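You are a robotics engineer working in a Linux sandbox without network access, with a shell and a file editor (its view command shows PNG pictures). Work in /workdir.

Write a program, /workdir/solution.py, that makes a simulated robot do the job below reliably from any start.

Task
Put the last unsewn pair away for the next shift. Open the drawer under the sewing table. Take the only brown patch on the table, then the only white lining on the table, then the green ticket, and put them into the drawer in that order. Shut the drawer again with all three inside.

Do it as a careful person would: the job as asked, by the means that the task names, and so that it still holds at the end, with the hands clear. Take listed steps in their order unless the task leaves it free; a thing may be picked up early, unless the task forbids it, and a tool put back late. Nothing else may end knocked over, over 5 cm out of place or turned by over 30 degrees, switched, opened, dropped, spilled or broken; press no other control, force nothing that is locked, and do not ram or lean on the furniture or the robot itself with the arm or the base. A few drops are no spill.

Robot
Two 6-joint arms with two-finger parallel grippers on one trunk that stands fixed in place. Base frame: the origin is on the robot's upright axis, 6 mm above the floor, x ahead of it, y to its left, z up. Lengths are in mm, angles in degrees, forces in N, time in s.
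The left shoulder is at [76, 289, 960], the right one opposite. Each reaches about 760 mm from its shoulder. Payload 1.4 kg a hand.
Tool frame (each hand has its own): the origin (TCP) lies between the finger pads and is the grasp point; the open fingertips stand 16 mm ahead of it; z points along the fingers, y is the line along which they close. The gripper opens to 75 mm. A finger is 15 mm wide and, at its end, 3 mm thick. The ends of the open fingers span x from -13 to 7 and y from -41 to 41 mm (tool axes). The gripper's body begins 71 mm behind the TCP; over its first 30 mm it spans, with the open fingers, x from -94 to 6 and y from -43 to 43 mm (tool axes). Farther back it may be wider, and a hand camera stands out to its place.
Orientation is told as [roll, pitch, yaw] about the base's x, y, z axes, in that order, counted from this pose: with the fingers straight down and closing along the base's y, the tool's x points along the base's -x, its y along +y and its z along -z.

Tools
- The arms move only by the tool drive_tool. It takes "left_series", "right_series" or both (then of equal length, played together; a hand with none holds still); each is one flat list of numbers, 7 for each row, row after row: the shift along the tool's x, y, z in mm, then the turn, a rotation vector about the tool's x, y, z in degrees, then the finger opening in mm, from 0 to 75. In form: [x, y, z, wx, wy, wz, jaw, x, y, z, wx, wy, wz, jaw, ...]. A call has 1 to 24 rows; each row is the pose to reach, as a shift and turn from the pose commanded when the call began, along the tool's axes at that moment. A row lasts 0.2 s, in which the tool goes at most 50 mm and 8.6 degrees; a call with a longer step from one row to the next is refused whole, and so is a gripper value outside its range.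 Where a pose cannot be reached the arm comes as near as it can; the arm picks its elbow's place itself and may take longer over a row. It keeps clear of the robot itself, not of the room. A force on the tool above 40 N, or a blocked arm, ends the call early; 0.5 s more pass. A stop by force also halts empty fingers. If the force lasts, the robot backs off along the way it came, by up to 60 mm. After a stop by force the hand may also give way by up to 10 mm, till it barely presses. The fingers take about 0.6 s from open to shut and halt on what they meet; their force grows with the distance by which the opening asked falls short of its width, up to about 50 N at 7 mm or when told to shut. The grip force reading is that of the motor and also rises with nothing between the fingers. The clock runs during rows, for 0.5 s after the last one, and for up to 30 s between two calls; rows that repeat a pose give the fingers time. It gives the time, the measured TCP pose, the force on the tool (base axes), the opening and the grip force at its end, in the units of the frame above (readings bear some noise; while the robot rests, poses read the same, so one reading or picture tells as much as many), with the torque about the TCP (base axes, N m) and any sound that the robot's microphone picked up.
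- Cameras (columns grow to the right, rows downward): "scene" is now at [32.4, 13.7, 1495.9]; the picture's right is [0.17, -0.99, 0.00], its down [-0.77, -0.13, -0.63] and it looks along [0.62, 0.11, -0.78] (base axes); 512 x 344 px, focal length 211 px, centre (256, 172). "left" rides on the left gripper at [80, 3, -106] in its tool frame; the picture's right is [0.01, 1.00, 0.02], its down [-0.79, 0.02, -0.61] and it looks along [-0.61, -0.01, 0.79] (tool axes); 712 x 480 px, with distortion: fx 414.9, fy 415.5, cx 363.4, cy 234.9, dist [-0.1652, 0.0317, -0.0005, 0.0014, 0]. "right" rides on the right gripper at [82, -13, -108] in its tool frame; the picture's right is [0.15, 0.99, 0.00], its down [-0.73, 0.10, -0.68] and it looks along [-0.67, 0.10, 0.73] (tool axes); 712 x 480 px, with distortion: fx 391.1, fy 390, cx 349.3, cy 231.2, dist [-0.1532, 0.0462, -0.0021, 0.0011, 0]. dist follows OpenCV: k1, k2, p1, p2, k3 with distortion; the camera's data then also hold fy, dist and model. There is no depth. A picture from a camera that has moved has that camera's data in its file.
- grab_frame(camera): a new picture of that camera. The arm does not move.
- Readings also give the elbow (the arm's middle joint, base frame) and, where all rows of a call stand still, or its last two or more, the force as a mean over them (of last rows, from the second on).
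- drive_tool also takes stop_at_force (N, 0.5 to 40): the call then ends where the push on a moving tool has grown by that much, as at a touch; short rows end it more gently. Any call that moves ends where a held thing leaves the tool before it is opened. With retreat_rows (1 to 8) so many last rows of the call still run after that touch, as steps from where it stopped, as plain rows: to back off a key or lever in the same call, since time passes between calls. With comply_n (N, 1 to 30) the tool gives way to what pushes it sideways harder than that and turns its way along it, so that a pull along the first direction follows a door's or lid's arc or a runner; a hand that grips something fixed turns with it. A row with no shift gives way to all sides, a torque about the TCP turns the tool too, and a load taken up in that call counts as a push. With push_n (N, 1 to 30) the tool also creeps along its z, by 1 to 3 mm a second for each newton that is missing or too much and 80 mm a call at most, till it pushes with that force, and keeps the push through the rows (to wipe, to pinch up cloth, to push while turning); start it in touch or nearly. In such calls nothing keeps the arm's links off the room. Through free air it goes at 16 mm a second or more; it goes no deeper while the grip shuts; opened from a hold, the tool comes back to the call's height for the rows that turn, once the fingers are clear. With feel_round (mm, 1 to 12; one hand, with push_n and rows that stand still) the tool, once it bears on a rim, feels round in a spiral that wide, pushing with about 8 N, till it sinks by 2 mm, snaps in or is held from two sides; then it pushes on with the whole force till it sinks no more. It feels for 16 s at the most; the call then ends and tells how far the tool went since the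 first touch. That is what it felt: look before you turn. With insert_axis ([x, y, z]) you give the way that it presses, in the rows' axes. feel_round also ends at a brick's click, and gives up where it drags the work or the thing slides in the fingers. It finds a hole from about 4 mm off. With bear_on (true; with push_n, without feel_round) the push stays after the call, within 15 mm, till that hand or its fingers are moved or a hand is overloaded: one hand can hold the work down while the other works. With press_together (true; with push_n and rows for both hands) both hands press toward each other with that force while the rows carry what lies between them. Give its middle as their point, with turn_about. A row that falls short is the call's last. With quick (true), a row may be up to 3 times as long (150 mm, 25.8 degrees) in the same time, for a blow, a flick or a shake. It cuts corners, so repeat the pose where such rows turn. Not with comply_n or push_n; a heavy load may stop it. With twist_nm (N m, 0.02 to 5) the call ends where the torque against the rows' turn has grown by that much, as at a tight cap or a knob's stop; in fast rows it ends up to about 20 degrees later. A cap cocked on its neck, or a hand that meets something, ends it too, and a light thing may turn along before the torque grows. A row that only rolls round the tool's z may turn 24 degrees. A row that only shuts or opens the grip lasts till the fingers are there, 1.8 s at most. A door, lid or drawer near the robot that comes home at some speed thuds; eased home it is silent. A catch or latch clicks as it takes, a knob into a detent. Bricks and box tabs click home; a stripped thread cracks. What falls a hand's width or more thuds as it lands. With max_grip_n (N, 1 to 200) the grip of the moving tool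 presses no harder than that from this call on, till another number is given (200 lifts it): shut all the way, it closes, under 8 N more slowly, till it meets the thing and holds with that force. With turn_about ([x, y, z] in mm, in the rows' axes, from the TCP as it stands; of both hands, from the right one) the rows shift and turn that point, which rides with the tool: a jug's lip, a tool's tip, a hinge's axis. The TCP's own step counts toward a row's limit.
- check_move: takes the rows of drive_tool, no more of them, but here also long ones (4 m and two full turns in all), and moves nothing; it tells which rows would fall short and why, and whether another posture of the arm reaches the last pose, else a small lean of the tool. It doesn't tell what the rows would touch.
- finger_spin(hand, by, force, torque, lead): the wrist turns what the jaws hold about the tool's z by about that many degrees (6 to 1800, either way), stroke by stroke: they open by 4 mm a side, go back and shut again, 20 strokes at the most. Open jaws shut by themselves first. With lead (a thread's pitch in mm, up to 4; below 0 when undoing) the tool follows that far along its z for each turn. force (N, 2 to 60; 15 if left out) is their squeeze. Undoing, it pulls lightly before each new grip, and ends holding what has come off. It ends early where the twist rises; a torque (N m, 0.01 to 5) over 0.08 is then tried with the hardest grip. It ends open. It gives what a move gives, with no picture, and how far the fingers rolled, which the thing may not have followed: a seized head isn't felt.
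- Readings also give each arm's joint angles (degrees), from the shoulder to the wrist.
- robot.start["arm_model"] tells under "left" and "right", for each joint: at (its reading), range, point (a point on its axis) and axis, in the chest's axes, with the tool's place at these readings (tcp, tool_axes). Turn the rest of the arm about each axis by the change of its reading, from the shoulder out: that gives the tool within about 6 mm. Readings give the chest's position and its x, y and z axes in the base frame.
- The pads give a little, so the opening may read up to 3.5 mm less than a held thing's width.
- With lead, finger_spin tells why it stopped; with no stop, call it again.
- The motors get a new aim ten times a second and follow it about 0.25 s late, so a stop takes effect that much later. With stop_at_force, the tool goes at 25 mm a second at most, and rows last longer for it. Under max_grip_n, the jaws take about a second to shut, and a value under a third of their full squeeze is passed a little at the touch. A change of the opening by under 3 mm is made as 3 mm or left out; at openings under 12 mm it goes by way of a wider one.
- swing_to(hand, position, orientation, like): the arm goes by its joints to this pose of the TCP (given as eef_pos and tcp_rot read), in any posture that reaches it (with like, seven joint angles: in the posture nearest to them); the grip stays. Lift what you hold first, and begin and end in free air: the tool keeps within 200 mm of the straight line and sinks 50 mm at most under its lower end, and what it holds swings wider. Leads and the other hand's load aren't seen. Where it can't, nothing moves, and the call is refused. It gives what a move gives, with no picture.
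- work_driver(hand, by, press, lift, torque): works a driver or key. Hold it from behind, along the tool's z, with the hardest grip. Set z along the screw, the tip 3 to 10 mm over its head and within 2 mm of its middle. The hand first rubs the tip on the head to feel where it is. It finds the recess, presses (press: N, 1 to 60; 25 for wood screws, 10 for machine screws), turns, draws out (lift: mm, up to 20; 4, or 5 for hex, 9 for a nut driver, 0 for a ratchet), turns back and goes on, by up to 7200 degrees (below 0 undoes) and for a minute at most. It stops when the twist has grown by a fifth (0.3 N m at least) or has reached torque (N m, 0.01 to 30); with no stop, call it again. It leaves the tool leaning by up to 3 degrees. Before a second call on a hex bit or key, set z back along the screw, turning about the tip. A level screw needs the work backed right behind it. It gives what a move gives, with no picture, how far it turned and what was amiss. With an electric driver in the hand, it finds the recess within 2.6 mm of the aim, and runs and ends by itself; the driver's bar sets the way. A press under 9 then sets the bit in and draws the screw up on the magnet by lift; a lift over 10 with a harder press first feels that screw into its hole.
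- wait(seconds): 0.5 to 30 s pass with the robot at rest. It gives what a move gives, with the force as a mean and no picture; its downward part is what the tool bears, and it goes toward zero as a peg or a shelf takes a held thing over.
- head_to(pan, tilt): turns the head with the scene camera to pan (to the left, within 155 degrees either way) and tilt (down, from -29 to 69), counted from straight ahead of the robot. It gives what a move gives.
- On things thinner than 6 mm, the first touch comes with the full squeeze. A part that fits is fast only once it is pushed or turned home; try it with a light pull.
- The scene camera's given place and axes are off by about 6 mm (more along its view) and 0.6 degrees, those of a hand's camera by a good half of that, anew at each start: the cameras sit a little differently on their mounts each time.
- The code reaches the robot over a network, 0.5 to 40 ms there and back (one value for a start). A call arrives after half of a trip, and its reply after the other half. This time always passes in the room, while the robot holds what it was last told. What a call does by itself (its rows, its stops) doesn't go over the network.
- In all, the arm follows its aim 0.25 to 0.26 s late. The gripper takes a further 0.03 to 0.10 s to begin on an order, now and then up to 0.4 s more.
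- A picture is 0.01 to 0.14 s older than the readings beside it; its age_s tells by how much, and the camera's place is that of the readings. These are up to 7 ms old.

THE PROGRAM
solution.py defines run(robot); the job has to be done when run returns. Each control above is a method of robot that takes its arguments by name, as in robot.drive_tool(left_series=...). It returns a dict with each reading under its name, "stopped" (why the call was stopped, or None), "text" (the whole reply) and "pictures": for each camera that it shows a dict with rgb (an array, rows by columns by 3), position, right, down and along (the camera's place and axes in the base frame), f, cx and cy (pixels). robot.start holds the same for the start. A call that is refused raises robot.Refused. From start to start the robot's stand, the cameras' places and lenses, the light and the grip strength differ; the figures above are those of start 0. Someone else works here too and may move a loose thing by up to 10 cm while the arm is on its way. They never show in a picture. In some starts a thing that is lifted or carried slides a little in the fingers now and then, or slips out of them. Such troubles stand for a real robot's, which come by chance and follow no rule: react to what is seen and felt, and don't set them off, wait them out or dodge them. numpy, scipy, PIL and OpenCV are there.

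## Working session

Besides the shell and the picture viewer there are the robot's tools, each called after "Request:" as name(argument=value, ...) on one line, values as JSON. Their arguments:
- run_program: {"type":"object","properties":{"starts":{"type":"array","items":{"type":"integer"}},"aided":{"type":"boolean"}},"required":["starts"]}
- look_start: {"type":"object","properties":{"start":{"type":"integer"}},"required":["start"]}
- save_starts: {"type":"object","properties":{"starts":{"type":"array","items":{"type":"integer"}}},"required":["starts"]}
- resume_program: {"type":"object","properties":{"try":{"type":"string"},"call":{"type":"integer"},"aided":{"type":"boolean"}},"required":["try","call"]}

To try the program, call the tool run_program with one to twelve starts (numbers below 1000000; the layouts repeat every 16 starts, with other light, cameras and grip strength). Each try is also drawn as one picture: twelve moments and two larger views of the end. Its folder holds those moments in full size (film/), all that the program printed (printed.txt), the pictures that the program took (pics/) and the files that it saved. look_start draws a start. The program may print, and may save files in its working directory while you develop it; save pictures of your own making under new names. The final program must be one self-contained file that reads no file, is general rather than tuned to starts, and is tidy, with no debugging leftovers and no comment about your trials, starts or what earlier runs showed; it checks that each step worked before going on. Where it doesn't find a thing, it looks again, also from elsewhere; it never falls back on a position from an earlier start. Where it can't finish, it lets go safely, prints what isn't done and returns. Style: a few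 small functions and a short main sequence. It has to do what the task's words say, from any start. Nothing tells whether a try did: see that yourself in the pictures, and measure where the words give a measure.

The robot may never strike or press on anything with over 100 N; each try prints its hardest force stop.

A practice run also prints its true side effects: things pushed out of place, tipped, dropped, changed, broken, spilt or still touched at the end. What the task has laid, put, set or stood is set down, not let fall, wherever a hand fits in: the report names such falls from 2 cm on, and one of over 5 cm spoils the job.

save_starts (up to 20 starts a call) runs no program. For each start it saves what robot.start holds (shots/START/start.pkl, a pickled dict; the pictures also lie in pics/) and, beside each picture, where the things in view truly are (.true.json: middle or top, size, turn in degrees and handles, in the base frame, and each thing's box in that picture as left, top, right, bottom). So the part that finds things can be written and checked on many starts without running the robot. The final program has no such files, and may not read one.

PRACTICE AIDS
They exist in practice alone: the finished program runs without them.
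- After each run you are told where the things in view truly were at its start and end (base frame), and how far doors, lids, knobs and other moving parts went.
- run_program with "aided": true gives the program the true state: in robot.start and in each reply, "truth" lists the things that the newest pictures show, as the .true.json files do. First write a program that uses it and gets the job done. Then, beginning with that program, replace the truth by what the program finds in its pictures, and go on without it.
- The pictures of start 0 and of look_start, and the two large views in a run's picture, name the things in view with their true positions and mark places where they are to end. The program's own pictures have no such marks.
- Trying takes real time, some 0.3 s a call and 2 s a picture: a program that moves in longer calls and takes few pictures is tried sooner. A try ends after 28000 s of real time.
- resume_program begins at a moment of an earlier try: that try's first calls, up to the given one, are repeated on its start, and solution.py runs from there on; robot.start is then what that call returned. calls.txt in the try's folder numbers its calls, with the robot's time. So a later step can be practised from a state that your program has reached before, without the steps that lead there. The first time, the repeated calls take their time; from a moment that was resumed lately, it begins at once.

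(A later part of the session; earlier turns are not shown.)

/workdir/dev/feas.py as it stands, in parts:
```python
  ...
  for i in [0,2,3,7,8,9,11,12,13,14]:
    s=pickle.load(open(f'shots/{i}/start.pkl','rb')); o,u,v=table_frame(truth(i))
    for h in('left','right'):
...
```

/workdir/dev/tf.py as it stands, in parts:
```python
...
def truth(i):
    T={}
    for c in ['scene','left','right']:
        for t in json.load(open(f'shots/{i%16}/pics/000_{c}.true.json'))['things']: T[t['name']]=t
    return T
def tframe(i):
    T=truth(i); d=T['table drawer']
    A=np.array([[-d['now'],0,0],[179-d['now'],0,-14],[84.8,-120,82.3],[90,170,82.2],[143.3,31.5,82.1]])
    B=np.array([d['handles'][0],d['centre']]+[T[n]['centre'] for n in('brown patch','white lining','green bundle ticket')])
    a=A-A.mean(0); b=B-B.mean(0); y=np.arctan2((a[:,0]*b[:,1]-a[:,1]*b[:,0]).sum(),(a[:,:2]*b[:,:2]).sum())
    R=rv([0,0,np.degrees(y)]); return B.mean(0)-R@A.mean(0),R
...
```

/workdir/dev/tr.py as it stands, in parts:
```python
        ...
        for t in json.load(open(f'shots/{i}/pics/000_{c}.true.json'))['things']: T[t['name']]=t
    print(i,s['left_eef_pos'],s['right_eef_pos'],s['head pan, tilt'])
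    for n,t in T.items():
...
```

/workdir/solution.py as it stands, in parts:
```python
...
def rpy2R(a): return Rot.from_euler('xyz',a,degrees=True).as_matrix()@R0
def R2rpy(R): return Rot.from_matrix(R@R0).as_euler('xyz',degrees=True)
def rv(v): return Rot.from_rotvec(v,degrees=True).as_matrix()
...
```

```bash
cd /workdir; mkdir -p src; cat > src/10_head.py <<'E'
"""Put the brown patch, the white lining and the green ticket into the sewing table's drawer.

Each piece is slid part way over the table's front edge, taken by its faces and laid down.

Table frame (mm): the origin lies on the top's front edge above the drawer's middle;
u runs into the table, v along the edge to the left, w up.
"""
from itertools import product

import cv2
import numpy as np
from scipy import ndimage, optimize
from scipy.spatial.transform import Rotation

# The furniture's build; where it stands is found by the cameras and by touch.
TOP = ((0, -945, -40), (825, 280, 0))
MACHINE = ((105, -900, 0), (330, -250, 275))
THREAD_STAND = ((300, -945, 0), (560, -600, 900))
USUAL_HEIGHT = 760
HANDLE = np.array([-10.0, 0.0, -82.0])  # middle of the bar when the drawer is shut
DRAWER_FLOOR = -108
PULL = 215

# The robot's build: the plate under its shoulders, and balls (x, y, z, radius) round a hand.
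PLATE = ((-150, -415, 855), (160, 415, 895))
HAND = np.array([(-25, 12, -60, 20), (-25, -12, -60, 20), (-20, 24, -90, 22), (-20, -24, -90, 22),
                 (-68, 24, -90, 26), (-68, -24, -90, 26), (-44, 0, -125, 35), (-44, 0, -166, 38),
                 (30, 0, -120, 18), (88, 0, -116, 30)], float)
TIP = np.array([-3.0, 0.0, 16.0])  # the fingertips' middle in the tool frame
FINGERS_DOWN = np.diag([-1.0, 1.0, -1.0])
FINGERS_AHEAD = np.array([[0.0, 0, 1], [0, 1, 0], [-1, 0, 0]])
UP = np.array([0.0, 0.0, 1.0])


class Trouble(Exception):
    """A step could not be done."""


# ---------------------------------------------------------------- geometry

def turn(vector):
    return cv2.Rodrigues(np.radians(np.asarray(vector, float)))[0]


def turn_vector(matrix):
    return Rotation.from_matrix(matrix).as_rotvec(degrees=True)


def length(vector):
    return float(np.linalg.norm(vector))


def box_distance(points, box):
    excess = np.maximum(np.array(box[0]) - points, points - np.array(box[1]))
    return np.linalg.norm(np.maximum(excess, 0), axis=1) + np.minimum(excess.max(axis=1), 0)


class Table:
    """The table frame, and how far the drawer stands out."""

    def __init__(self, origin, yaw, pulled=0.0):
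        self.origin, self.yaw, self.pulled = np.array(origin, float), yaw, pulled
        self.axes = turn([0, 0, yaw])

    def base(self, local):
        return self.origin + np.asarray(local, float) @ self.axes.T

    def local(self, base):
        return (np.asarray(base) - self.origin) @ self.axes

    def shifted(self, shift, yaw=0.0):
        return Table(self.base(shift), self.yaw + yaw, self.pulled)

    def pose(self, tip, dip, heading, roll, back=0.0):
        """A hand pose: the fingers head `heading` off u and `dip` down, `back` short of `tip`."""
        axes = turn([0, 0, self.yaw + heading]) @ turn([0, dip, 0]) @ turn([roll, 0, 0]) @ FINGERS_AHEAD
        return self.base(tip) - back * axes[:, 2], axes

    def distance(self, points):
        drawer = ((17 - self.pulled, -133, -112), (30, 133, -48))
        return np.min([box_distance(self.local(points), box)
                       for box in (TOP, MACHINE, THREAD_STAND, drawer)], axis=0)


E
cat > src/20_arm.py <<'E'
# ---------------------------------------------------------------- arms

class Chain:
    """One arm's kinematics. A pose is the fingertips' place and the tool's axes.

    Angles count from the posture with the upper arm upright and all the rest pointing ahead.
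    """

    def __init__(self, start, side):
        model = start["arm_model"][side]
        used = [i for i, (low, high) in enumerate(model["range"]) if high > low]
        home = np.array([0, 0, 90, 0, 90, 0])
        points = np.vstack([np.array(model["point"])[used], model["tcp"]]) + start["chest position"]
        axes = np.array(model["axis"])[used]
        for i, angle in enumerate(home - np.array(model["at"])[used]):
            rotation = turn(axes[i] * angle)
            points[i + 1:] = points[i] + (points[i + 1:] - points[i]) @ rotation.T
            axes[i + 1:] = axes[i + 1:] @ rotation.T
        signs = np.sign(axes.sum(axis=1, keepdims=True))
        self.limits = np.sort((np.array(model["range"])[used] - home[:, None]) * signs)
        points[4, 2] = points[5, 2]
        points[5] = points[4]
        points[6] += FINGERS_AHEAD @ TIP
        self.foot, self.links = points[0], np.diff(points, axis=0)

    def forward(self, angles):
        """The joints' places, ending with the fingertips, and the tool's axes."""
        places, rotation = [self.foot], np.eye(3)
        for axis, angle, link in zip(np.eye(3)[[2, 1, 1, 1, 2, 0]], angles, self.links):
            rotation = rotation @ turn(axis * angle)
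            places.append(places[-1] + rotation @ link)
        return np.array(places), rotation @ FINGERS_AHEAD

    def pose(self, angles):
        places, axes = self.forward(angles)
        return places[-1], axes

    def inverse(self, pose):
        """The angles for a pose, and how many degrees they keep from their ends."""
        rotation = pose[1] @ FINGERS_AHEAD.T
        wrist = pose[0] - rotation @ self.links[5] - self.foot
        swing = np.arctan2(wrist[1], wrist[0])
        m = turn([0, 0, -np.degrees(swing)]) @ rotation
        pitch = np.arctan2(-m[2, 0], m[0, 0])
        upper, fore, neck = np.linalg.norm(self.links[1:4], axis=1)
        out = np.hypot(*wrist[:2]) - neck * np.cos(pitch) - self.links[0, 0]
        up = wrist[2] + neck * np.sin(pitch) - self.links[0, 2]
        bend = np.arccos(np.clip((out ** 2 + up ** 2 - upper ** 2 - fore ** 2) / (2 * upper * fore), -1, 1))
        shoulder = np.arctan2(out, up) - np.arctan2(fore * np.sin(bend), upper + fore * np.cos(bend))
        elbow = bend - np.arctan2(self.links[2, 0], self.links[2, 2])
        angles = np.degrees([swing, shoulder, elbow, pitch - shoulder - elbow,
                             np.arcsin(np.clip(m[1, 0], -1, 1)), np.arctan2(-m[1, 2], m[1, 1])])
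        spare = min(np.min(angles - self.limits[:, 0]), np.min(self.limits[:, 1] - angles))
        return angles, min(spare, np.degrees(bend) - 22)

    def room(self, table, pose, jaw=0.0):
        """How easily a pose is taken: the least of its clearance and its joints' spare travel."""
        angles, spare = self.inverse(pose)
        if spare < -3:
            return 3 * spare
        places, axes = self.forward(angles)
        hand = HAND[:, :3] - TIP
        hand[:2, 1] += (jaw / 2, -jaw / 2)
        balls = np.vstack([places[-1] + hand @ axes.T, np.linspace(places[2], places[3], 4)])
        gaps = np.minimum(table.distance(balls), box_distance(balls, PLATE) - 15)
        return min(3 * spare, np.min(gaps - np.r_[HAND[:, 3], 45, 35, 35, 50]))


class Arm:
    """Moves one hand; `aim` is the pose that it was last told to take."""

    def __init__(self, robot, side):
        self.robot, self.side = robot, side
        self.chain = Chain(robot.start, side)
        self.reading = robot.start
        self.aim, self.jaw = self.pose(), self.width()

    def pose(self):
        angles = self.reading[self.side + "_tcp_rot"]
        axes = Rotation.from_euler("xyz", angles, degrees=True).as_matrix() @ FINGERS_DOWN
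        return self.reading[self.side + "_eef_pos"] + axes @ TIP, axes

    def width(self):
        return float(np.clip(self.reading[self.side + "_gripper_width"], 0, 75))

    def look(self):
        return self.robot.grab_frame(camera=self.side)["pictures"][self.side]

    def follow(self, poses, **options):
        """Drive through poses, one a row. False if the robot stopped on the way."""
        for first in range(0, len(poses), 18):
            part = poses[first:first + 18]
            place, axes = self.aim
            rows = [np.r_[(p - a @ TIP - place) @ axes + TIP, turn_vector(axes.T @ a), self.jaw]
                    for p, a in part]
            self.reading = self.robot.drive_tool(**{self.side + "_series": np.ravel(rows).tolist()}, **options)
            self.aim = part[-1]
            if self.reading["stopped"] or f"row {len(part)}:" in self.reading["text"]:
                self.aim = self.pose()
                return False
        return True

    def line(self, pose, step=30.0, hold=0, **options):
        """Go straight to a pose, `step` mm a row, and stay there for `hold` rows."""
        place, axes = self.aim
        shift, rotation = pose[0] - place, turn_vector(pose[1] @ axes.T)
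        count = int(max(length(shift) / step, length(rotation) / min(7, step / 2))) + 1
        poses = [(place + shift * i / count, turn(rotation * i / count) @ axes) for i in range(1, count + 1)]
        return self.follow(poses + [pose] * hold, **options)

    def shift(self, by, step=30.0, **options):
        return self.line((self.aim[0] + by, self.aim[1]), step, **options)

    def reach(self, pose, step=30.0):
        """Go straight to a pose in free air and make up for what the soft joints leave."""
        arrived = self.line(pose, step)
        miss = pose[0] - self.pose()[0]
        return self.shift(miss) if arrived and 2.5 < length(miss) < 20 else arrived

    def grip(self, jaw, **options):
        self.jaw = jaw
        self.follow([self.aim] * 2, **options)

    def sweep(self, postures):
        """Closely spaced poses along straight joint moves through some postures."""
        poses = []
        for a, b in zip(postures, postures[1:]):
            fine = [self.chain.pose(q) for q in np.linspace(a, b, 9)]
            widest = max(max(length(q[0] - p[0]) / 42, length(turn_vector(p[1].T @ q[1])) / 7.5)
                         for p, q in zip(fine, fine[1:]))
            poses += [self.chain.pose(q) for q in np.linspace(a, b, int(8 * widest) + 2)[1:]]
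        return poses

    def travel(self, table, pose):
        """Go to a pose through free air by the shortest of a few ways that keeps clear."""
        def posture(end, rise=0.0):
            angles = self.chain.inverse((end[0] + UP * rise, end[1]))[0]
            return np.clip(angles, *(self.chain.limits + (4, -4)).T) if rise else angles

        def clearance(way):
            return min(self.chain.room(table, p, self.jaw) for p in way)

        here, there = posture(self.aim), posture(pose)
        detours = [[], [posture(pose, 70)], [posture(self.aim, 70)]]
        detours += [[posture(self.aim, rise), posture(pose, rise)] for rise in (70, 140)]
        detours += [[posture(self.aim, 70), raised(here[0]), raised(there[0]), posture(pose, 70)]]
        ways = [self.sweep([here, *detour, there]) for detour in detours]
        enough = min(30, clearance([self.aim, pose]) - 3)
        way = max(ways, key=lambda w: min(clearance(w), enough))
        if not self.follow(way[:-1] + [pose]):
            raise Trouble(f"the {self.side} arm was stopped on its way")


def raised(swing):
    """The posture that holds a hand high and near its shoulder."""
    return np.array([swing, -10.0, -10, 78, 0, 0])


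class Cell:
    """The robot with its two arms, and what it knows of the table."""

    def __init__(self, robot):
        self.robot = robot
        self.arms = [Arm(robot, "left"), Arm(robot, "right")]
        self.table = None
        self.busy = None

    def park(self, arm):
        """Hold a hand high and turned away from the work."""
        toward = self.table.origin - arm.chain.foot
        swing = np.degrees(np.arctan2(toward[1], toward[0])) + (95 if arm.side == "left" else -95)
        arm.travel(self.table, arm.chain.pose(raised(np.clip(swing, -115, 115))))
        if self.busy is arm:
            self.busy = None

    def use(self, arm):
        if self.busy not in (None, arm):
            self.park(self.busy)
        self.busy = arm

    def choose(self, what, options, stages, cost):
        """The arm and option whose stages, each (table, pose, jaw), are reached best and cheapest."""
        offers = sorted(((cost(*option) + (0 if arm is self.busy else 3), i, option)
                         for option in options for i, arm in enumerate(self.arms)))
        best, best_score = None, -np.inf
        for price, i, option in offers:
            room = 30.0
            for stage in stages(*option):
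                if room <= max(4, best_score + price):
                    break
                room = min(room, self.arms[i].chain.room(*stage))
            if room > max(4, best_score + price):
                best, best_score = (self.arms[i], option), room - price
        if best is None:
            raise Trouble(f"no hand can reach to {what}")
        return best


E
cat > dev/log.py <<'E'

# ======== dev overlay
import pickle, sys, time
np.set_printoptions(precision=1,suppress=True,linewidth=200)
class Spy:
    def __init__(s,r):
        s._r=r; s.start=r.start; s.Refused=r.Refused; s.truth={}; s.n=0; s.T=None; s._note(r.start)
        key=tuple(r.start['head pan, tilt'])
        k=min(FRAMES,key=lambda f:np.abs(np.array(f[0])-np.r_[r.start['left_eef_pos'],r.start['right_eef_pos']]).sum())
        s.T=Table(k[1],k[2])
    def _note(s,rep):
        for t in rep.get('truth') or []: s.truth[t['name']]=t
    def __getattr__(s,name):
        f=getattr(s._r,name)
        def g(**k):
            rep=f(**k); s.n+=1; s._note(rep)
            fr=sys._getframe(1); st=[]
            while fr and fr.f_code.co_name not in('run','_run'): st.append(fr.f_code.co_name); fr=fr.f_back
            st=[x for x in st if x not in('follow','<lambda>','<genexpr>','look')]
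            tag='/'.join(st[:3][::-1])
            if name=='drive_tool':
                h='left' if 'left_series' in k else 'right'
                R=Rotation.from_euler("xyz",rep[h+'_tcp_rot'],degrees=True).as_matrix()@FINGERS_DOWN
                e=Rotation.from_matrix(s.T.axes.T@R@FINGERS_AHEAD.T).as_euler('ZYX',degrees=True)
                ex=[l for l in rep['text'].split('\n') if not l.startswith(('left_','right_','clock','chest','head')) and 'allow a turn' not in l]
                print(f"{s.n} {rep['clock']} {tag} {h[0]}",s.T.local(rep[h+'_eef_pos']+R@TIP),np.round(e[[1,0,2]]).astype(int),'F',np.round(np.array(rep[h+'_force'])@s.T.axes).astype(int),'w',rep[h+'_gripper_width'],round(rep[h+'_finger_force']),*(['!!']+ex if ex else []))
            elif name=='grab_frame':
                print(s.n,tag,'PIC',k['camera'])
                c=CELL[0] if CELL else None
                pickle.dump(dict(rep,alltruth=s.truth,T=(s.T.origin,s.T.yaw),tag=tag,table=(c.table.origin,c.table.yaw,c.table.pulled) if c and c.table else None,stack=st),open(f"f{s.n:03d}_{k['camera']}.pkl",'wb'))
            return rep
        return g
    def tell(s,n):
        for m,t in s.truth.items():
            if n.split()[-1] in m and 'own_corners' in t: print('    TRUE',m,s.T.local(t['centre']),'top %.0f'%(t['top_z']-s.T.origin[2]),t['lies_open'],*[np.round(s.T.local(c)).astype(int) for c in t['own_corners']])
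CELL=[]
E
cat > dev/t.py <<'E'
from tf import *
L=[]
for i in range(16):
    s=pickle.load(open(f'shots/{i}/start.pkl','rb')); o,R=tframe(i)
    L.append((s['left_eef_pos']+s['right_eef_pos'],np.round(o+R@[10,0,82],1).tolist(),round(float(np.degrees(np.arctan2(R[1,0],R[0,0]))),2)))
open('dev/frames.py','w').write('FRAMES='+repr(L)+'\n')
for i in (0,16,32,7,23,39,1015):
    s=pickle.load(open(f'shots/{i}/start.pkl','rb')); print(i,s['left_eef_pos'],s['right_eef_pos'],s['head pan, tilt'])
E
python3 dev/t.py
cat > dev/e4.py <<'E'
def run(robot):
    robot=Spy(robot); cell=Cell(robot); CELL.append(cell); table=cell.table=robot.T
    table.pulled=robot.truth['table drawer']['now']
    for a in cell.arms: cell.park(a)
    c=table.base((100,0,0)); robot.head_to(pan=float(np.degrees(np.arctan2(c[1],c[0]))),tilt=50); robot.grab_frame(camera='scene')
    p0=table.pulled
    def stages(d0,d1,heading,roll):
        yield Table(table.origin,table.yaw,p0),table.pose(HANDLE-(p0,0,0),d0,heading,roll,90),34
        for t in (0,.33,.66,1):
            p=p0+(PULL-p0)*t
            yield Table(table.origin+table.axes[:,0]*15,table.yaw,p),table.pose(HANDLE-(p,0,0),d0+(d1-d0)*t,heading,roll,-14),10
        yield Table(table.origin,table.yaw,PULL),table.pose(HANDLE-(PULL,0,0),d1,heading,roll,50),30
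    arm,(d0,d1,hd,roll)=cell.choose('handle',product((35,42,50),(40,50,60,70,80,88),(0,),(90,-90)),stages,lambda d0,d1,h,r:abs(d0-42)*.3+abs(d1-60)*.1)
    print(arm.side,d0,d1,roll); cell.use(arm); arm.jaw=34
    H=HANDLE-(p0,0,0)
    arm.travel(table,table.pose(H,d0,0,roll,90)); arm.look()
    arm.reach(table.pose(H,d0,0,roll,30)); arm.look()
    arm.reach(table.pose(H,d0,0,roll,-14),12); arm.grip(0); arm.look()
    arm.line(table.pose(HANDLE-(PULL+8,0,0),d1,0,roll,-14),12); table.pulled=PULL
    print('drawer',robot.truth['table drawer']['now'])
    arm.grip(30); arm.shift(-64*arm.aim[1][:,2]); print('drawer',robot.truth['table drawer']['now'])
    for name,vv in(('brown patch',-50),('white lining',60),('green bundle ticket',30)):
        t=robot.truth[name]; c=table.local(t['centre']); c[2]=0
        half=36 if 'ticket' in name else 68 if 'patch' in name else 62
        uc=max(9,half-35); start=c+(max(uc,21)-uc,0,0); mid=np.array([max(uc,21),c[1],0]); end=np.array([max(uc,21),vv,0])
        def stages(*o):
            for p in (start-UP*5,end,start+UP*50,end+UP*40): yield table,table.pose(p,*o),0
        arm,o=cell.choose('slide',product(range(40,91,10),range(-90,91,15),(-90,0,90)),stages,lambda d,h,r:abs(d-70)*.15+abs(h)*.04)
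        print(name,'slide',arm.side,o); cell.use(arm); arm.jaw=0
        arm.travel(table,table.pose(start+UP*50,*o)); arm.look()
        arm.reach(table.pose(start+UP*22,*o)); arm.look()
        arm.shift(-UP*44,8); z=table.local(arm.pose()[0])[2]; robot.tell(name); arm.look()
        arm.line(table.pose(mid+UP*(z-12),*o),10)
        arm.line(table.pose(end+UP*(z-12),*o),10); robot.tell(name)
        miss=(table.base(end)-arm.pose()[0])*(1,1,0); arm.shift(miss,5); robot.tell(name); arm.look()
        arm.line((arm.pose()[0]+UP*5,arm.aim[1]),8); arm.shift(UP*35); robot.tell(name)
        c=table.local(robot.truth[name]['centre']); g=np.array([-1,c[1],2.]); 
        lay=np.array([-25-uc,-20,DRAWER_FLOOR+14])
        def stages(d,h,r,d2):
            yield table,table.pose(g,d,h,r),54
            yield table,table.pose(g-(55,0,0),d,h,r),54
            yield table,table.pose(lay,d2,h,r),14
            yield table,table.pose((-100,-20,20),(d+d2)/2,h,r),0
            yield table,table.pose(lay,d2,h,r,60),14
        arm,(d,h,r,d2)=cell.choose('take',product((10,15,20,25,30),range(-45,46,15),(-90,90),(40,50,60)),stages,lambda d,h,r,d2:abs(d-12)*.5+abs(h)*.2+abs(d2-45)*.1)
        print(name,'take',arm.side,d,h,r,d2); cell.use(arm); arm.jaw=54
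        arm.travel(table,table.pose(g+(-55,0,30),d,h,r)); arm.look()
        arm.reach(table.pose(g+(-55,0,0),d,h,r))
        arm.line(table.pose(g+(22,0,0),d,h,r),8); arm.look(); robot.tell(name)
        p=table.local(arm.pose()[0]); print('lower tip',table.local(arm.pose()[0]-np.sign(r)*arm.pose()[1][:,1]*28))
        arm.line(table.pose((p[0]-3-28*np.sin(np.radians(d)),g[1],5),d,h,r),8); arm.look()
        arm.grip(0); arm.look(); robot.tell(name)
        arm.shift(UP*15,10); arm.line(table.pose((-100,-20,20),(d+d2)/2,h,r),15); arm.look(); robot.tell(name)
        arm.line(table.pose((lay[0]-20,-20,-35),d2,h,r),15); arm.look(); robot.tell(name)
        arm.line(table.pose(lay,d2,h,r),8); arm.look(); robot.tell(name)
        arm.grip(14); robot.tell(name)
        arm.line(table.pose(lay+(-45,0,20),d2,h,r),8); arm.look(); robot.tell(name)
        arm.shift(UP*110); arm.look()
    cell.park(arm); robot.grab_frame(camera='scene')
E
cat src/10_head.py src/20_arm.py dev/frames.py dev/log.py dev/e4.py > solution.py
cat > dev/fake.py <<'E'
# kinematic stand-in for the robot, to check planning offline
import sys,pickle,json,importlib.util,os,time
sys.path.insert(0,'/workdir/dev'); os.chdir('/workdir')
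from tf import truth,rpy2R,R2rpy,rv,np
class Fake:
    Refused=RuntimeError
    def __init__(s,i):
        s.start=pickle.load(open(f'/workdir/shots/{i}/start.pkl','rb')); s.start['truth']=list(truth(i).values()); s.c=dict(s.start,text='')
    def drive_tool(s,**k):
        for h in('left','right'):
            if h+'_series' in k:
                rows=np.reshape(k[h+'_series'],(-1,7)); d=np.diff(np.vstack([np.zeros(7),rows]),axis=0)
                Rs=[np.eye(3)]+[rv(r[3:6]) for r in rows]
                assert len(rows)<=24 and np.linalg.norm(d[:,:3],axis=1).max()<=50,d
                if np.linalg.norm(d[:,3:6],axis=1).max()>8.6: print('ROTSTEP',np.linalg.norm(d[:,3:6],axis=1).max())
                R=rpy2R(s.c[h+'_tcp_rot']); s.c[h+'_eef_pos']=list(s.c[h+'_eef_pos']+R@rows[-1,:3]); s.c[h+'_tcp_rot']=list(R2rpy(R@rv(rows[-1,3:6]))); s.c[h+'_gripper_width']=rows[-1,6]
        s.c['clock']=round(s.c['clock']+.5+.2*len(rows),1); return dict(s.c)
    def head_to(s,**k): return dict(s.c)
    def grab_frame(s,camera): return dict(s.c,pictures={camera:{}})
if __name__=='__main__':
  for i in map(int,sys.argv[1:]):
    os.chdir('/workdir'); f=Fake(i); os.makedirs('/tmp/fk',exist_ok=True); os.chdir('/tmp/fk')
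    sp=importlib.util.spec_from_file_location('s','/workdir/solution.py'); m=importlib.util.module_from_spec(sp); sp.loader.exec_module(m)
    print('START',i); t=time.time()
    try: m.run(f)
    except m.Trouble as e: print('TROUBLE',e)
    print('END',f.c['clock'],round(time.time()-t,1))
E
python3 dev/fake.py $(seq 0 15) 2>&1 | grep -v '^[0-9]\|TRUE\|^lower\|^drawer' | sed 's/brown patch\|white lining\|green bundle ticket//' | tr '\n' ' ' | sed 's/START/\n/g; s/right/R/g; s/left/L/g'
```

```text
0 [322.7, 84.1, 928.4] [403.5, -261.8, 927.4] [9.9, 51.2]
16 [317.0, 100.1, 928.2] [316.4, -233.1, 1022.7] [-7.1, 61.6]
32 [263.5, 72.7, 996.5] [347.8, -244.6, 963.3] [-17.7, 49.1]
7 [259.5, 81.8, 1006.5] [380.6, -212.4, 941.3] [2.5, 44.3]
23 [260.6, 82.4, 990.3] [316.5, -234.7, 969.2] [-13.0, 61.3]
39 [262.9, 70.3, 995.7] [389.2, -255.5, 941.6] [-3.1, 51.3]
1015 [323.4, 77.7, 942.8] [322.9, -225.6, 979.2] [-10.6, 54.6]

 0 R 42 70 -90  slide R (70, 0, -90) TROUBLE no hand can reach to take END 33.3 0.5 
 1 R 42 88 90  slide R (70, 0, 90) TROUBLE no hand can reach to take END 31.2 0.4 
 2 R 42 60 90  slide R (40, -15, 0) TROUBLE no hand can reach to take END 31.6 0.5 
 3 TROUBLE no hand can reach to handle END 6.4 0.2 
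 4 R 42 80 90  slide R (70, -15, -90) TROUBLE no hand can reach to take END 33.7 0.5 
 5 TROUBLE no hand can reach to handle END 6.2 0.1 
 6 R 42 88 90  slide R (70, -15, -90) TROUBLE no hand can reach to take END 33.9 0.5 
 7 R 42 60 90  slide R (40, -30, 0) TROUBLE no hand can reach to take END 32.7 0.5 
 8 R 42 88 -90  slide R (70, 0, -90) TROUBLE no hand can reach to take END 32.7 0.5 
 9 TROUBLE no hand can reach to handle END 6.0 0.1 
 10 R 42 80 -90  slide R (70, 0, -90) TROUBLE no hand can reach to take END 32.0 0.5 
 11 TROUBLE no hand can reach to handle END 6.2 0.2 
 12 L 42 70 90  slide L (70, 0, 0) TROUBLE no hand can reach to take END 33.3 0.4 
 13 L 42 80 -90  slide L (70, 0, -90) TROUBLE no hand can reach to take END 32.0 0.4 
 14 R 50 88 -90  slide R (70, 0, -90) TROUBLE no hand can reach to take END 31.4 0.4 
 15 R 50 88 -90  slide R (70, 0, -90) TROUBLE no hand can reach to take END 31.0 0.4 
```

```bash
cd /workdir; python3 - <<'E'
s=open('dev/log.py').read()
a=s.index("        key=tuple"); b=s.index("        s.T=Table(k[1]")
s=s[:a]+"""        d=s.truth.get('table drawer')
        h=np.array(d['handles'][0])-np.array(d['axis'])*(d['now']+10)+(0,0,82) if d else np.zeros(3)
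        k=min(FRAMES,key=lambda f:length(np.array(f[1])-h))
"""+s[b:]
open('dev/log.py','w').write(s)
E
cat src/10_head.py src/20_arm.py dev/frames.py > dev/core.py
cat > dev/t.py <<'E'
from core import *
import pickle
np.set_printoptions(precision=0,suppress=True,linewidth=200)
s=pickle.load(open('shots/0/start.pkl','rb')); C={h:Chain(s,h) for h in('left','right')}
print(C['left'].links,C['left'].limits.T,C['right'].limits.T)
def why(c,T,pose,jaw=0):
    angles,spare=c.inverse(pose); places,axes=c.forward(angles)
    hand=HAND[:,:3]-TIP; hand[:2,1]+=(jaw/2,-jaw/2)
    balls=np.vstack([places[-1]+hand@axes.T,np.linspace(places[2],places[3],4)]); r=np.r_[HAND[:,3],45,35,35,50]
    a=T.distance(balls)-r; b=box_distance(balls,PLATE)-r
    return f"{angles} sp {spare:.0f} tab {a.min():.0f}@{a.argmin()} plate {b.min():.0f}@{b.argmin()}"
T=Table(*FRAMES[6][1:],200)
print('ref',why(C['right'],T,T.pose((-238.5,1,26-82),65,0,90,-16),30),why(C['right'],T,T.pose((-214.5,1,-82),65,0,90,-16),30))
for i,h in((3,'left'),(9,'right'),(11,'right')):
    T=Table(*FRAMES[i][1:],215)
    for r in(90,-90):
        for d,p,b in((50,38,90),(50,38,-14),(88,215,-14),(88,215,30),(100,215,30)):
            T.pulled=p;print(i,r,d,p,b,why(C[h],T,T.pose(HANDLE-(p,0,0),d,0,r,b),30))
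for i,h in((0,'right'),(6,'right'),(11,'right')):
    T=Table(*FRAMES[i][1:],215)
    for r in(90,-90):
        for d,p,j in((20,(0,-50,2),54),(20,(-55,-50,2),54),(35,(-100,-20,20),0),(50,(-55,-20,-94),14)):
            print(i,r,d,p,why(C[h],T,T.pose(p,d,0,r),j))
E
python3 dev/t.py
```

```text
[[ 20.  -0.  41.]
 [ -0.  -0. 264.]
 [245.   0.  60.]
 [ 74.   0.  -0.]
 [  0.   0.   0.]
 [182.   0. -41.]] [[-173.  -88.  -88.  -88.  -88. -118.]
 [ 148.  118.   85.   88.   88.  118.]] [[-148.  -88.  -88.  -88.  -88. -118.]
 [ 173.  118.   85.   88.   88.  118.]]
ref [ -2.  32.  65. -25.  18.  46.] sp 20 tab 61@0 plate 20@9 [  2.  41.  60. -30.  17.  50.] sp 25 tab 25@0 plate 51@9
3 90 50 38 90 [-56.  34.  45. -27.  10.  78.] sp 40 tab 128@0 plate 28@13
3 90 50 38 -14 [-54.  57.  24. -30.   8.  80.] sp 38 tab 36@0 plate 52@13
3 90 88 215 -14 [-57.  43.  35.  11.   1.  74.] sp 44 tab 9@0 plate 29@13
3 90 88 215 30 [-57.  34.  35.  19.   1.  74.] sp 44 tab 53@0 plate 26@5
3 90 100 215 30 [-55.  42.  19.  38.  -2.  76.] sp 42 tab 46@0 plate 43@5
3 -90 50 38 90 [-41.  32.  48. -30.   1. -91.] sp 27 tab 128@1 plate 41@9
3 -90 50 38 -14 [-41.  56.  27. -33.   1. -91.] sp 27 tab 36@1 plate 97@13
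3 -90 88 215 -14 [-42.  41.  38.   9.   0. -91.] sp 27 tab 9@1 plate 36@9
3 -90 88 215 30 [-42.  32.  39.  17.   0. -91.] sp 27 tab 53@1 plate 11@9
3 -90 100 215 30 [-41.  41.  22.  37.  -0. -91.] sp 27 tab 46@1 plate 37@9
9 90 50 38 90 [ 14.  31.  61. -37.  20.  64.] sp 24 tab 128@0 plate 37@9
9 90 50 38 -14 [ 21.  55.  43. -45.  16.  69.] sp 42 tab 35@0 plate 95@13
9 90 88 215 -14 [13. 40. 52. -4.  1. 56.] sp 33 tab 9@0 plate 47@9
9 90 88 215 30 [13. 28. 54.  6.  1. 56.] sp 31 tab 53@0 plate 15@9
9 90 100 215 30 [18. 35. 41. 23. -5. 61.] sp 44 tab 46@0 plate 36@9
9 -90 50 38 90 [  33.   30.   70.  -49.    9. -101.] sp 15 tab 128@1 plate 9@13
9 -90 50 38 -14 [ 36.  56.  49. -54.   7. -98.] sp 20 tab 36@1 plate 38@13
9 -90 88 215 -14 [  32.   39.   61.  -12.    1. -105.] sp 13 tab 9@1 plate 25@13
9 -90 88 215 30 [  32.   25.   62.    1.    1. -105.] sp 13 tab 53@1 plate 36@7
9 -90 100 215 30 [  35.   32.   48.   20.   -2. -102.] sp 16 tab 46@1 plate 51@4
11 90 50 38 90 [  9.  29.  65. -39.  22.  62.] sp 20 tab 128@0 plate 30@9
11 90 50 38 -14 [ 17.  54.  47. -48.  17.  68.] sp 38 tab 35@0 plate 83@13
11 90 88 215 -14 [ 8. 39. 57. -7.  1. 54.] sp 28 tab 9@0 plate 41@9
11 90 88 215 30 [ 8. 26. 58.  4.  1. 53.] sp 27 tab 53@0 plate 6@9
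11 90 100 215 30 [13. 32. 46. 21. -5. 60.] sp 39 tab 46@0 plate 29@9
11 -90 50 38 90 [  29.   29.   75.  -52.   10. -102.] sp 10 tab 128@1 plate 3@13
11 -90 50 38 -14 [ 33.  55.  54. -59.   7. -99.] sp 19 tab 36@1 plate 29@13
11 -90 88 215 -14 [  28.   38.   65.  -15.    1. -106.] sp 12 tab 9@1 plate 16@13
11 -90 88 215 30 [  28.   23.   67.   -1.    1. -106.] sp 12 tab 53@1 plate 26@7
11 -90 100 215 30 [  31.   29.   53.   17.   -2. -103.] sp 15 tab 46@1 plate 42@4
0 90 20 (0, -50, 2) [ 16.  59.  38. -77. -12.  94.] sp 11 tab 19@1 plate 116@13
0 90 20 (-55, -50, 2) [ 18.  59.  50. -88. -14.  95.] sp -0 tab 19@1 plate 62@13
0 90 35 (-100, -20, 20) [ 25.  36.  57. -57. -18. 103.] sp 15 tab 82@1 plate 53@13
0 90 50 (-55, -20, -94) [ 21.  57.  32. -38. -11. 103.] sp 15 tab -20@1 plate 136@13
0 -90 20 (0, -50, 2) [ 28.  60.  31. -69. -23. -81.] sp 19 tab 19@0 plate 116@13
0 -90 20 (-55, -50, 2) [ 33.  58.  43. -79. -27. -79.] sp 9 tab 19@0 plate 64@13
0 -90 35 (-100, -20, 20) [ 39.  38.  47. -45. -28. -68.] sp 38 tab 82@0 plate 58@13
0 -90 50 (-55, -20, -94) [ 33.  59.  23. -28. -18. -67.] sp 51 tab -20@0 plate 131@12
6 90 20 (0, -50, 2) [  9.  55.  39. -69.  34.  76.] sp 19 tab 19@1 plate 128@13
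6 90 20 (-55, -50, 2) [  3.  53.  49. -76.  39.  73.] sp 12 tab 19@1 plate 89@13
6 90 35 (-100, -20, 20) [  4.  30.  59. -47.  32.  64.] sp 26 tab 82@1 plate 74@13
6 90 50 (-55, -20, -94) [ 13.  53.  38. -36.  20.  64.] sp 47 tab -20@1 plate 131@13
6 -90 20 (0, -50, 2) [ 21.  55.  48. -81.  22. -99.] sp 7 tab 19@0 plate 72@13
6 -90 20 (-55, -50, 2) [  16.   56.   59.  -92.   27. -101.] sp -4 tab 19@0 plate 32@13
6 -90 35 (-100, -20, 20) [  20.   29.   71.  -63.   20. -105.] sp 13 tab 82@0 plate 20@13
6 -90 50 (-55, -20, -94) [  26.   52.   47.  -47.   12. -104.] sp 14 tab -20@0 plate 73@13
11 90 20 (0, -50, 2) [  7.  57.  48. -81.  35.  75.] sp 7 tab 19@1 plate 83@13
11 90 20 (-55, -50, 2) [ -0.  58.  57. -88.  41.  71.] sp 0 tab 19@1 plate 44@13
11 90 35 (-100, -20, 20) [  1.  32.  70. -58.  34.  62.] sp 15 tab 82@1 plate 28@13
11 90 50 (-55, -20, -94) [ 12.  54.  48. -48.  20.  64.] sp 37 tab -20@1 plate 86@13
11 -90 20 (0, -50, 2) [ 21.  60.  57. -95.  21. -98.] sp -7 tab 19@0 plate 29@13
11 -90 20 (-55, -50, 2) [  16.   65.   66. -109.   27. -101.] sp -21 tab 19@0 plate -12@13
11 -90 35 (-100, -20, 20) [  21.   38.   81.  -81.   19. -104.] sp 4 tab 82@0 plate -18@13
11 -90 50 (-55, -20, -94) [  28.   56.   56.  -61.   11. -103.] sp 15 tab -20@0 plate 30@13
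```

```bash
cd /workdir; python3 - <<'E'
s=open('src/10_head.py').read()
a=s.index("    def pose(self, tip"); 
s=s[:a]+'''    def pose(self, tip, dip, lean, roll, back=0.0):
        """A hand pose `back` short of `tip`: the fingers dip below u, lean toward v and roll."""
        axes = self.axes @ turn([0, dip, 0]) @ turn([0, 0, lean]) @ turn([roll, 0, 0]) @ FINGERS_AHEAD
        return self.base(tip) - back * axes[:, 2], axes

    def handle(self):
        return HANDLE - (self.pulled, 0, 0)

    def with_drawer(self, pulled):
        return Table(self.origin, self.yaw, pulled)

    def distance(self, points):
        front, points = 18 - self.pulled, self.local(points)
        walls = [((front, -133, -112), (front + 5, 133, -50)),
                 ((front, 127, -112), (30, 133, -50)), ((front, -133, -112), (30, -127, -50))]
        return np.min([box_distance(points, box) for box in (TOP, MACHINE, THREAD_STAND, *walls)], axis=0)


'''
open('src/10_head.py','w').write(s)
s=open('dev/e4.py').read()
a=s.index("    def stages(d0"); b=s.index("    for name,vv")
s=s[:a]+'''    def stages(d0,d1,heading,roll,PULL):
        yield table.with_drawer(PULL),table.pose(HANDLE-(PULL,0,0),d1,heading,roll,30),24
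        yield table,table.pose(HANDLE-(p0,0,0),d0,heading,roll,80),34
        for t in (0,.33,.66,1):
            p=PULL*t
            yield table.with_drawer(p).shifted((15,0,0)),table.pose(HANDLE-(p,0,0),d0+(d1-d0)*t,heading,roll,-14),24
    arm,(d0,d1,hd,roll,PULL)=cell.choose('handle',product((35,42,50),(45,60,70,80),range(-30,31,15),(90,-90),(215,200,185)),stages,lambda d0,d1,h,r,p:abs(d0-42)*.3+abs(d1-60)*.1+abs(h)*.15+(215-p)*.4)
    print(arm.side,d0,d1,hd,roll,PULL); cell.use(arm); arm.jaw=34
    H=HANDLE-(p0,0,0)
    arm.travel(table,table.pose(H,d0,hd,roll,80)); arm.look()
    arm.reach(table.pose(H,d0,hd,roll,30)); arm.look()
    arm.reach(table.pose(H,d0,hd,roll,-14),12); arm.grip(0); arm.look()
    arm.line(table.pose(HANDLE-(PULL+8,0,0),d1,hd,roll,-14),12); table.pulled=PULL
    print('drawer',robot.truth['table drawer']['now'])
    arm.line(arm.pose()); arm.grip(24); arm.shift(-44*arm.aim[1][:,2]); print('drawer',robot.truth['table drawer']['now'])
'''+s[b:]
s=s.replace("product(range(40,91,10),range(-90,91,15),(-90,0,90)),stages,lambda d,h,r:abs(d-70)*.15+abs(h)*.04)","product(range(40,111,10),range(-45,46,15),range(-90,91,45)),stages,lambda d,h,r:np.hypot(d-80,h)*.2+abs(r)*.03)")
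open('dev/e4.py','w').write(s)
s=open('src/20_arm.py').read()
s=s.replace('''        return best
''','''        self.score = best_score
        return best
''')
open('src/20_arm.py','w').write(s)
E
sed -i "s/cell.use(arm);/cell.use(arm); print('<%.0f>'%cell.score);/" dev/e4.py
cat src/10_head.py src/20_arm.py dev/frames.py dev/log.py dev/e4.py > solution.py
python3 dev/fake.py $(seq 0 15) 2>&1 | grep -v '^[0-9]\|TRUE\|^lower\|^drawer' | sed 's/brown patch\|white lining\|green bundle ticket//' | tr '\n' ' ' | sed 's/START/\n/g; s/right/R/g; s/left/L/g; s/ slide//g; s/ take//g; s/,//g'
```

```text
 0 R 42 70 0 -90 215 <26>  R (60 0 0) <26>  R 20 -15 -90 50 <22>  L (60 -15 0) <21>  R 10 0 -90 60 <24>  R (50 0 90) <17>  R 15 0 -90 50 <27> END 148.2 1.3 
 1 R 42 80 15 90 215 <11>  R (80 0 -90) <27>  R 25 0 90 60 <21>  R (70 0 0) <28> TROUBLE no hand can reach to END 69.9 0.8 
 2 R 42 60 0 90 215 <27>  R (50 -15 -45) <22>  R 15 -15 -90 50 <25>  R (60 0 0) <26>  R 25 0 90 60 <21>  L (70 -30 0) <21>  R 15 0 90 60 <21> END 138.4 1.1 
 3 L 42 80 -30 90 215 <18>  R (80 0 0) <27>  L 15 -30 -90 60 <-5>  L (50 0 0) <24>  L 30 -15 -90 60 <11>  R (70 0 0) <25>  L 30 -15 -90 60 <8> END 155.3 1.7 
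 4 R 42 70 15 90 215 <21>  R (60 -15 0) <25>  R 20 0 -90 60 <23>  R (70 0 0) <28> TROUBLE no hand can reach to END 63.5 0.7 
 5 R 50 80 15 -90 200 <12>  R (70 0 -45) <27>  R 25 0 90 60 <21>  L (80 0 0) <27> TROUBLE no hand can reach to END 70.7 0.8 
 6 R 42 70 15 90 200 <15>  R (60 0 0) <26>  R 25 0 90 60 <21>  R (70 0 0) <28> TROUBLE no hand can reach to END 63.3 0.7 
 7 R 42 60 0 90 215 <27>  R (40 -15 0) <21>  R 25 0 90 60 <21>  R (60 0 0) <26>  R 25 0 90 60 <21>  R (50 -15 90) <19>  R 15 0 90 60 <26> END 119.6 0.9 
 8 L 42 80 0 90 185 <2>  R (80 0 0) <27>  R 10 -30 -90 60 <3>  L (80 0 -45) <26>  R 30 0 -90 60 <5>  R (60 15 45) <24>  R 30 -15 -90 60 <16> END 150.7 1.7 
 9 R 42 70 30 90 215 <8>  R (70 0 0) <28>  R 25 0 90 60 <21>  R (80 0 -45) <29> TROUBLE no hand can reach to END 65.1 0.7 
 10 L 42 80 -15 90 215 <21>  R (70 0 45) <24>  R 15 -15 -90 50 <25>  L (60 0 0) <23>  L 25 0 90 60 <21>  L (50 -15 -90) <10>  L 15 0 90 60 <26> END 148.8 1.4 
 11 R 42 70 30 90 200 <2>  R (80 0 -45) <29>  R 30 0 90 60 <15>  R (80 0 0) <30> TROUBLE no hand can reach to END 66.6 0.9 
 12 L 42 70 0 90 215 <26>  L (80 0 0) <30>  L 30 -15 90 60 <9>  L (80 15 0) <27>  L 10 -15 90 60 <17>  L (80 0 0) <30>  L 30 0 90 60 <19> END 122.8 1.1 
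 13 L 42 70 -15 90 215 <23>  R (80 0 0) <27>  L 25 -15 -90 50 <10>  L (60 0 90) <23>  L 10 0 -90 60 <28>  R (60 15 0) <22>  L 20 -15 -90 50 <20> END 164.9 1.5 
 14 R 50 80 -15 -90 200 <2>  R (80 0 0) <30>  R 15 -30 -90 60 <3>  R (70 15 45) <25>  R 30 -15 -90 60 <16>  R (60 0 0) <26>  R 30 -15 -90 50 <12> END 125.8 1.3 
 15 R 42 80 -15 -90 215 <11>  R (80 0 0) <30>  R 15 -30 -90 60 <3>  R (70 15 45) <25>  R 15 -15 -90 60 <23>  R (60 15 0) <25>  R 25 -15 -90 60 <19> END 127.4 1.2 
```

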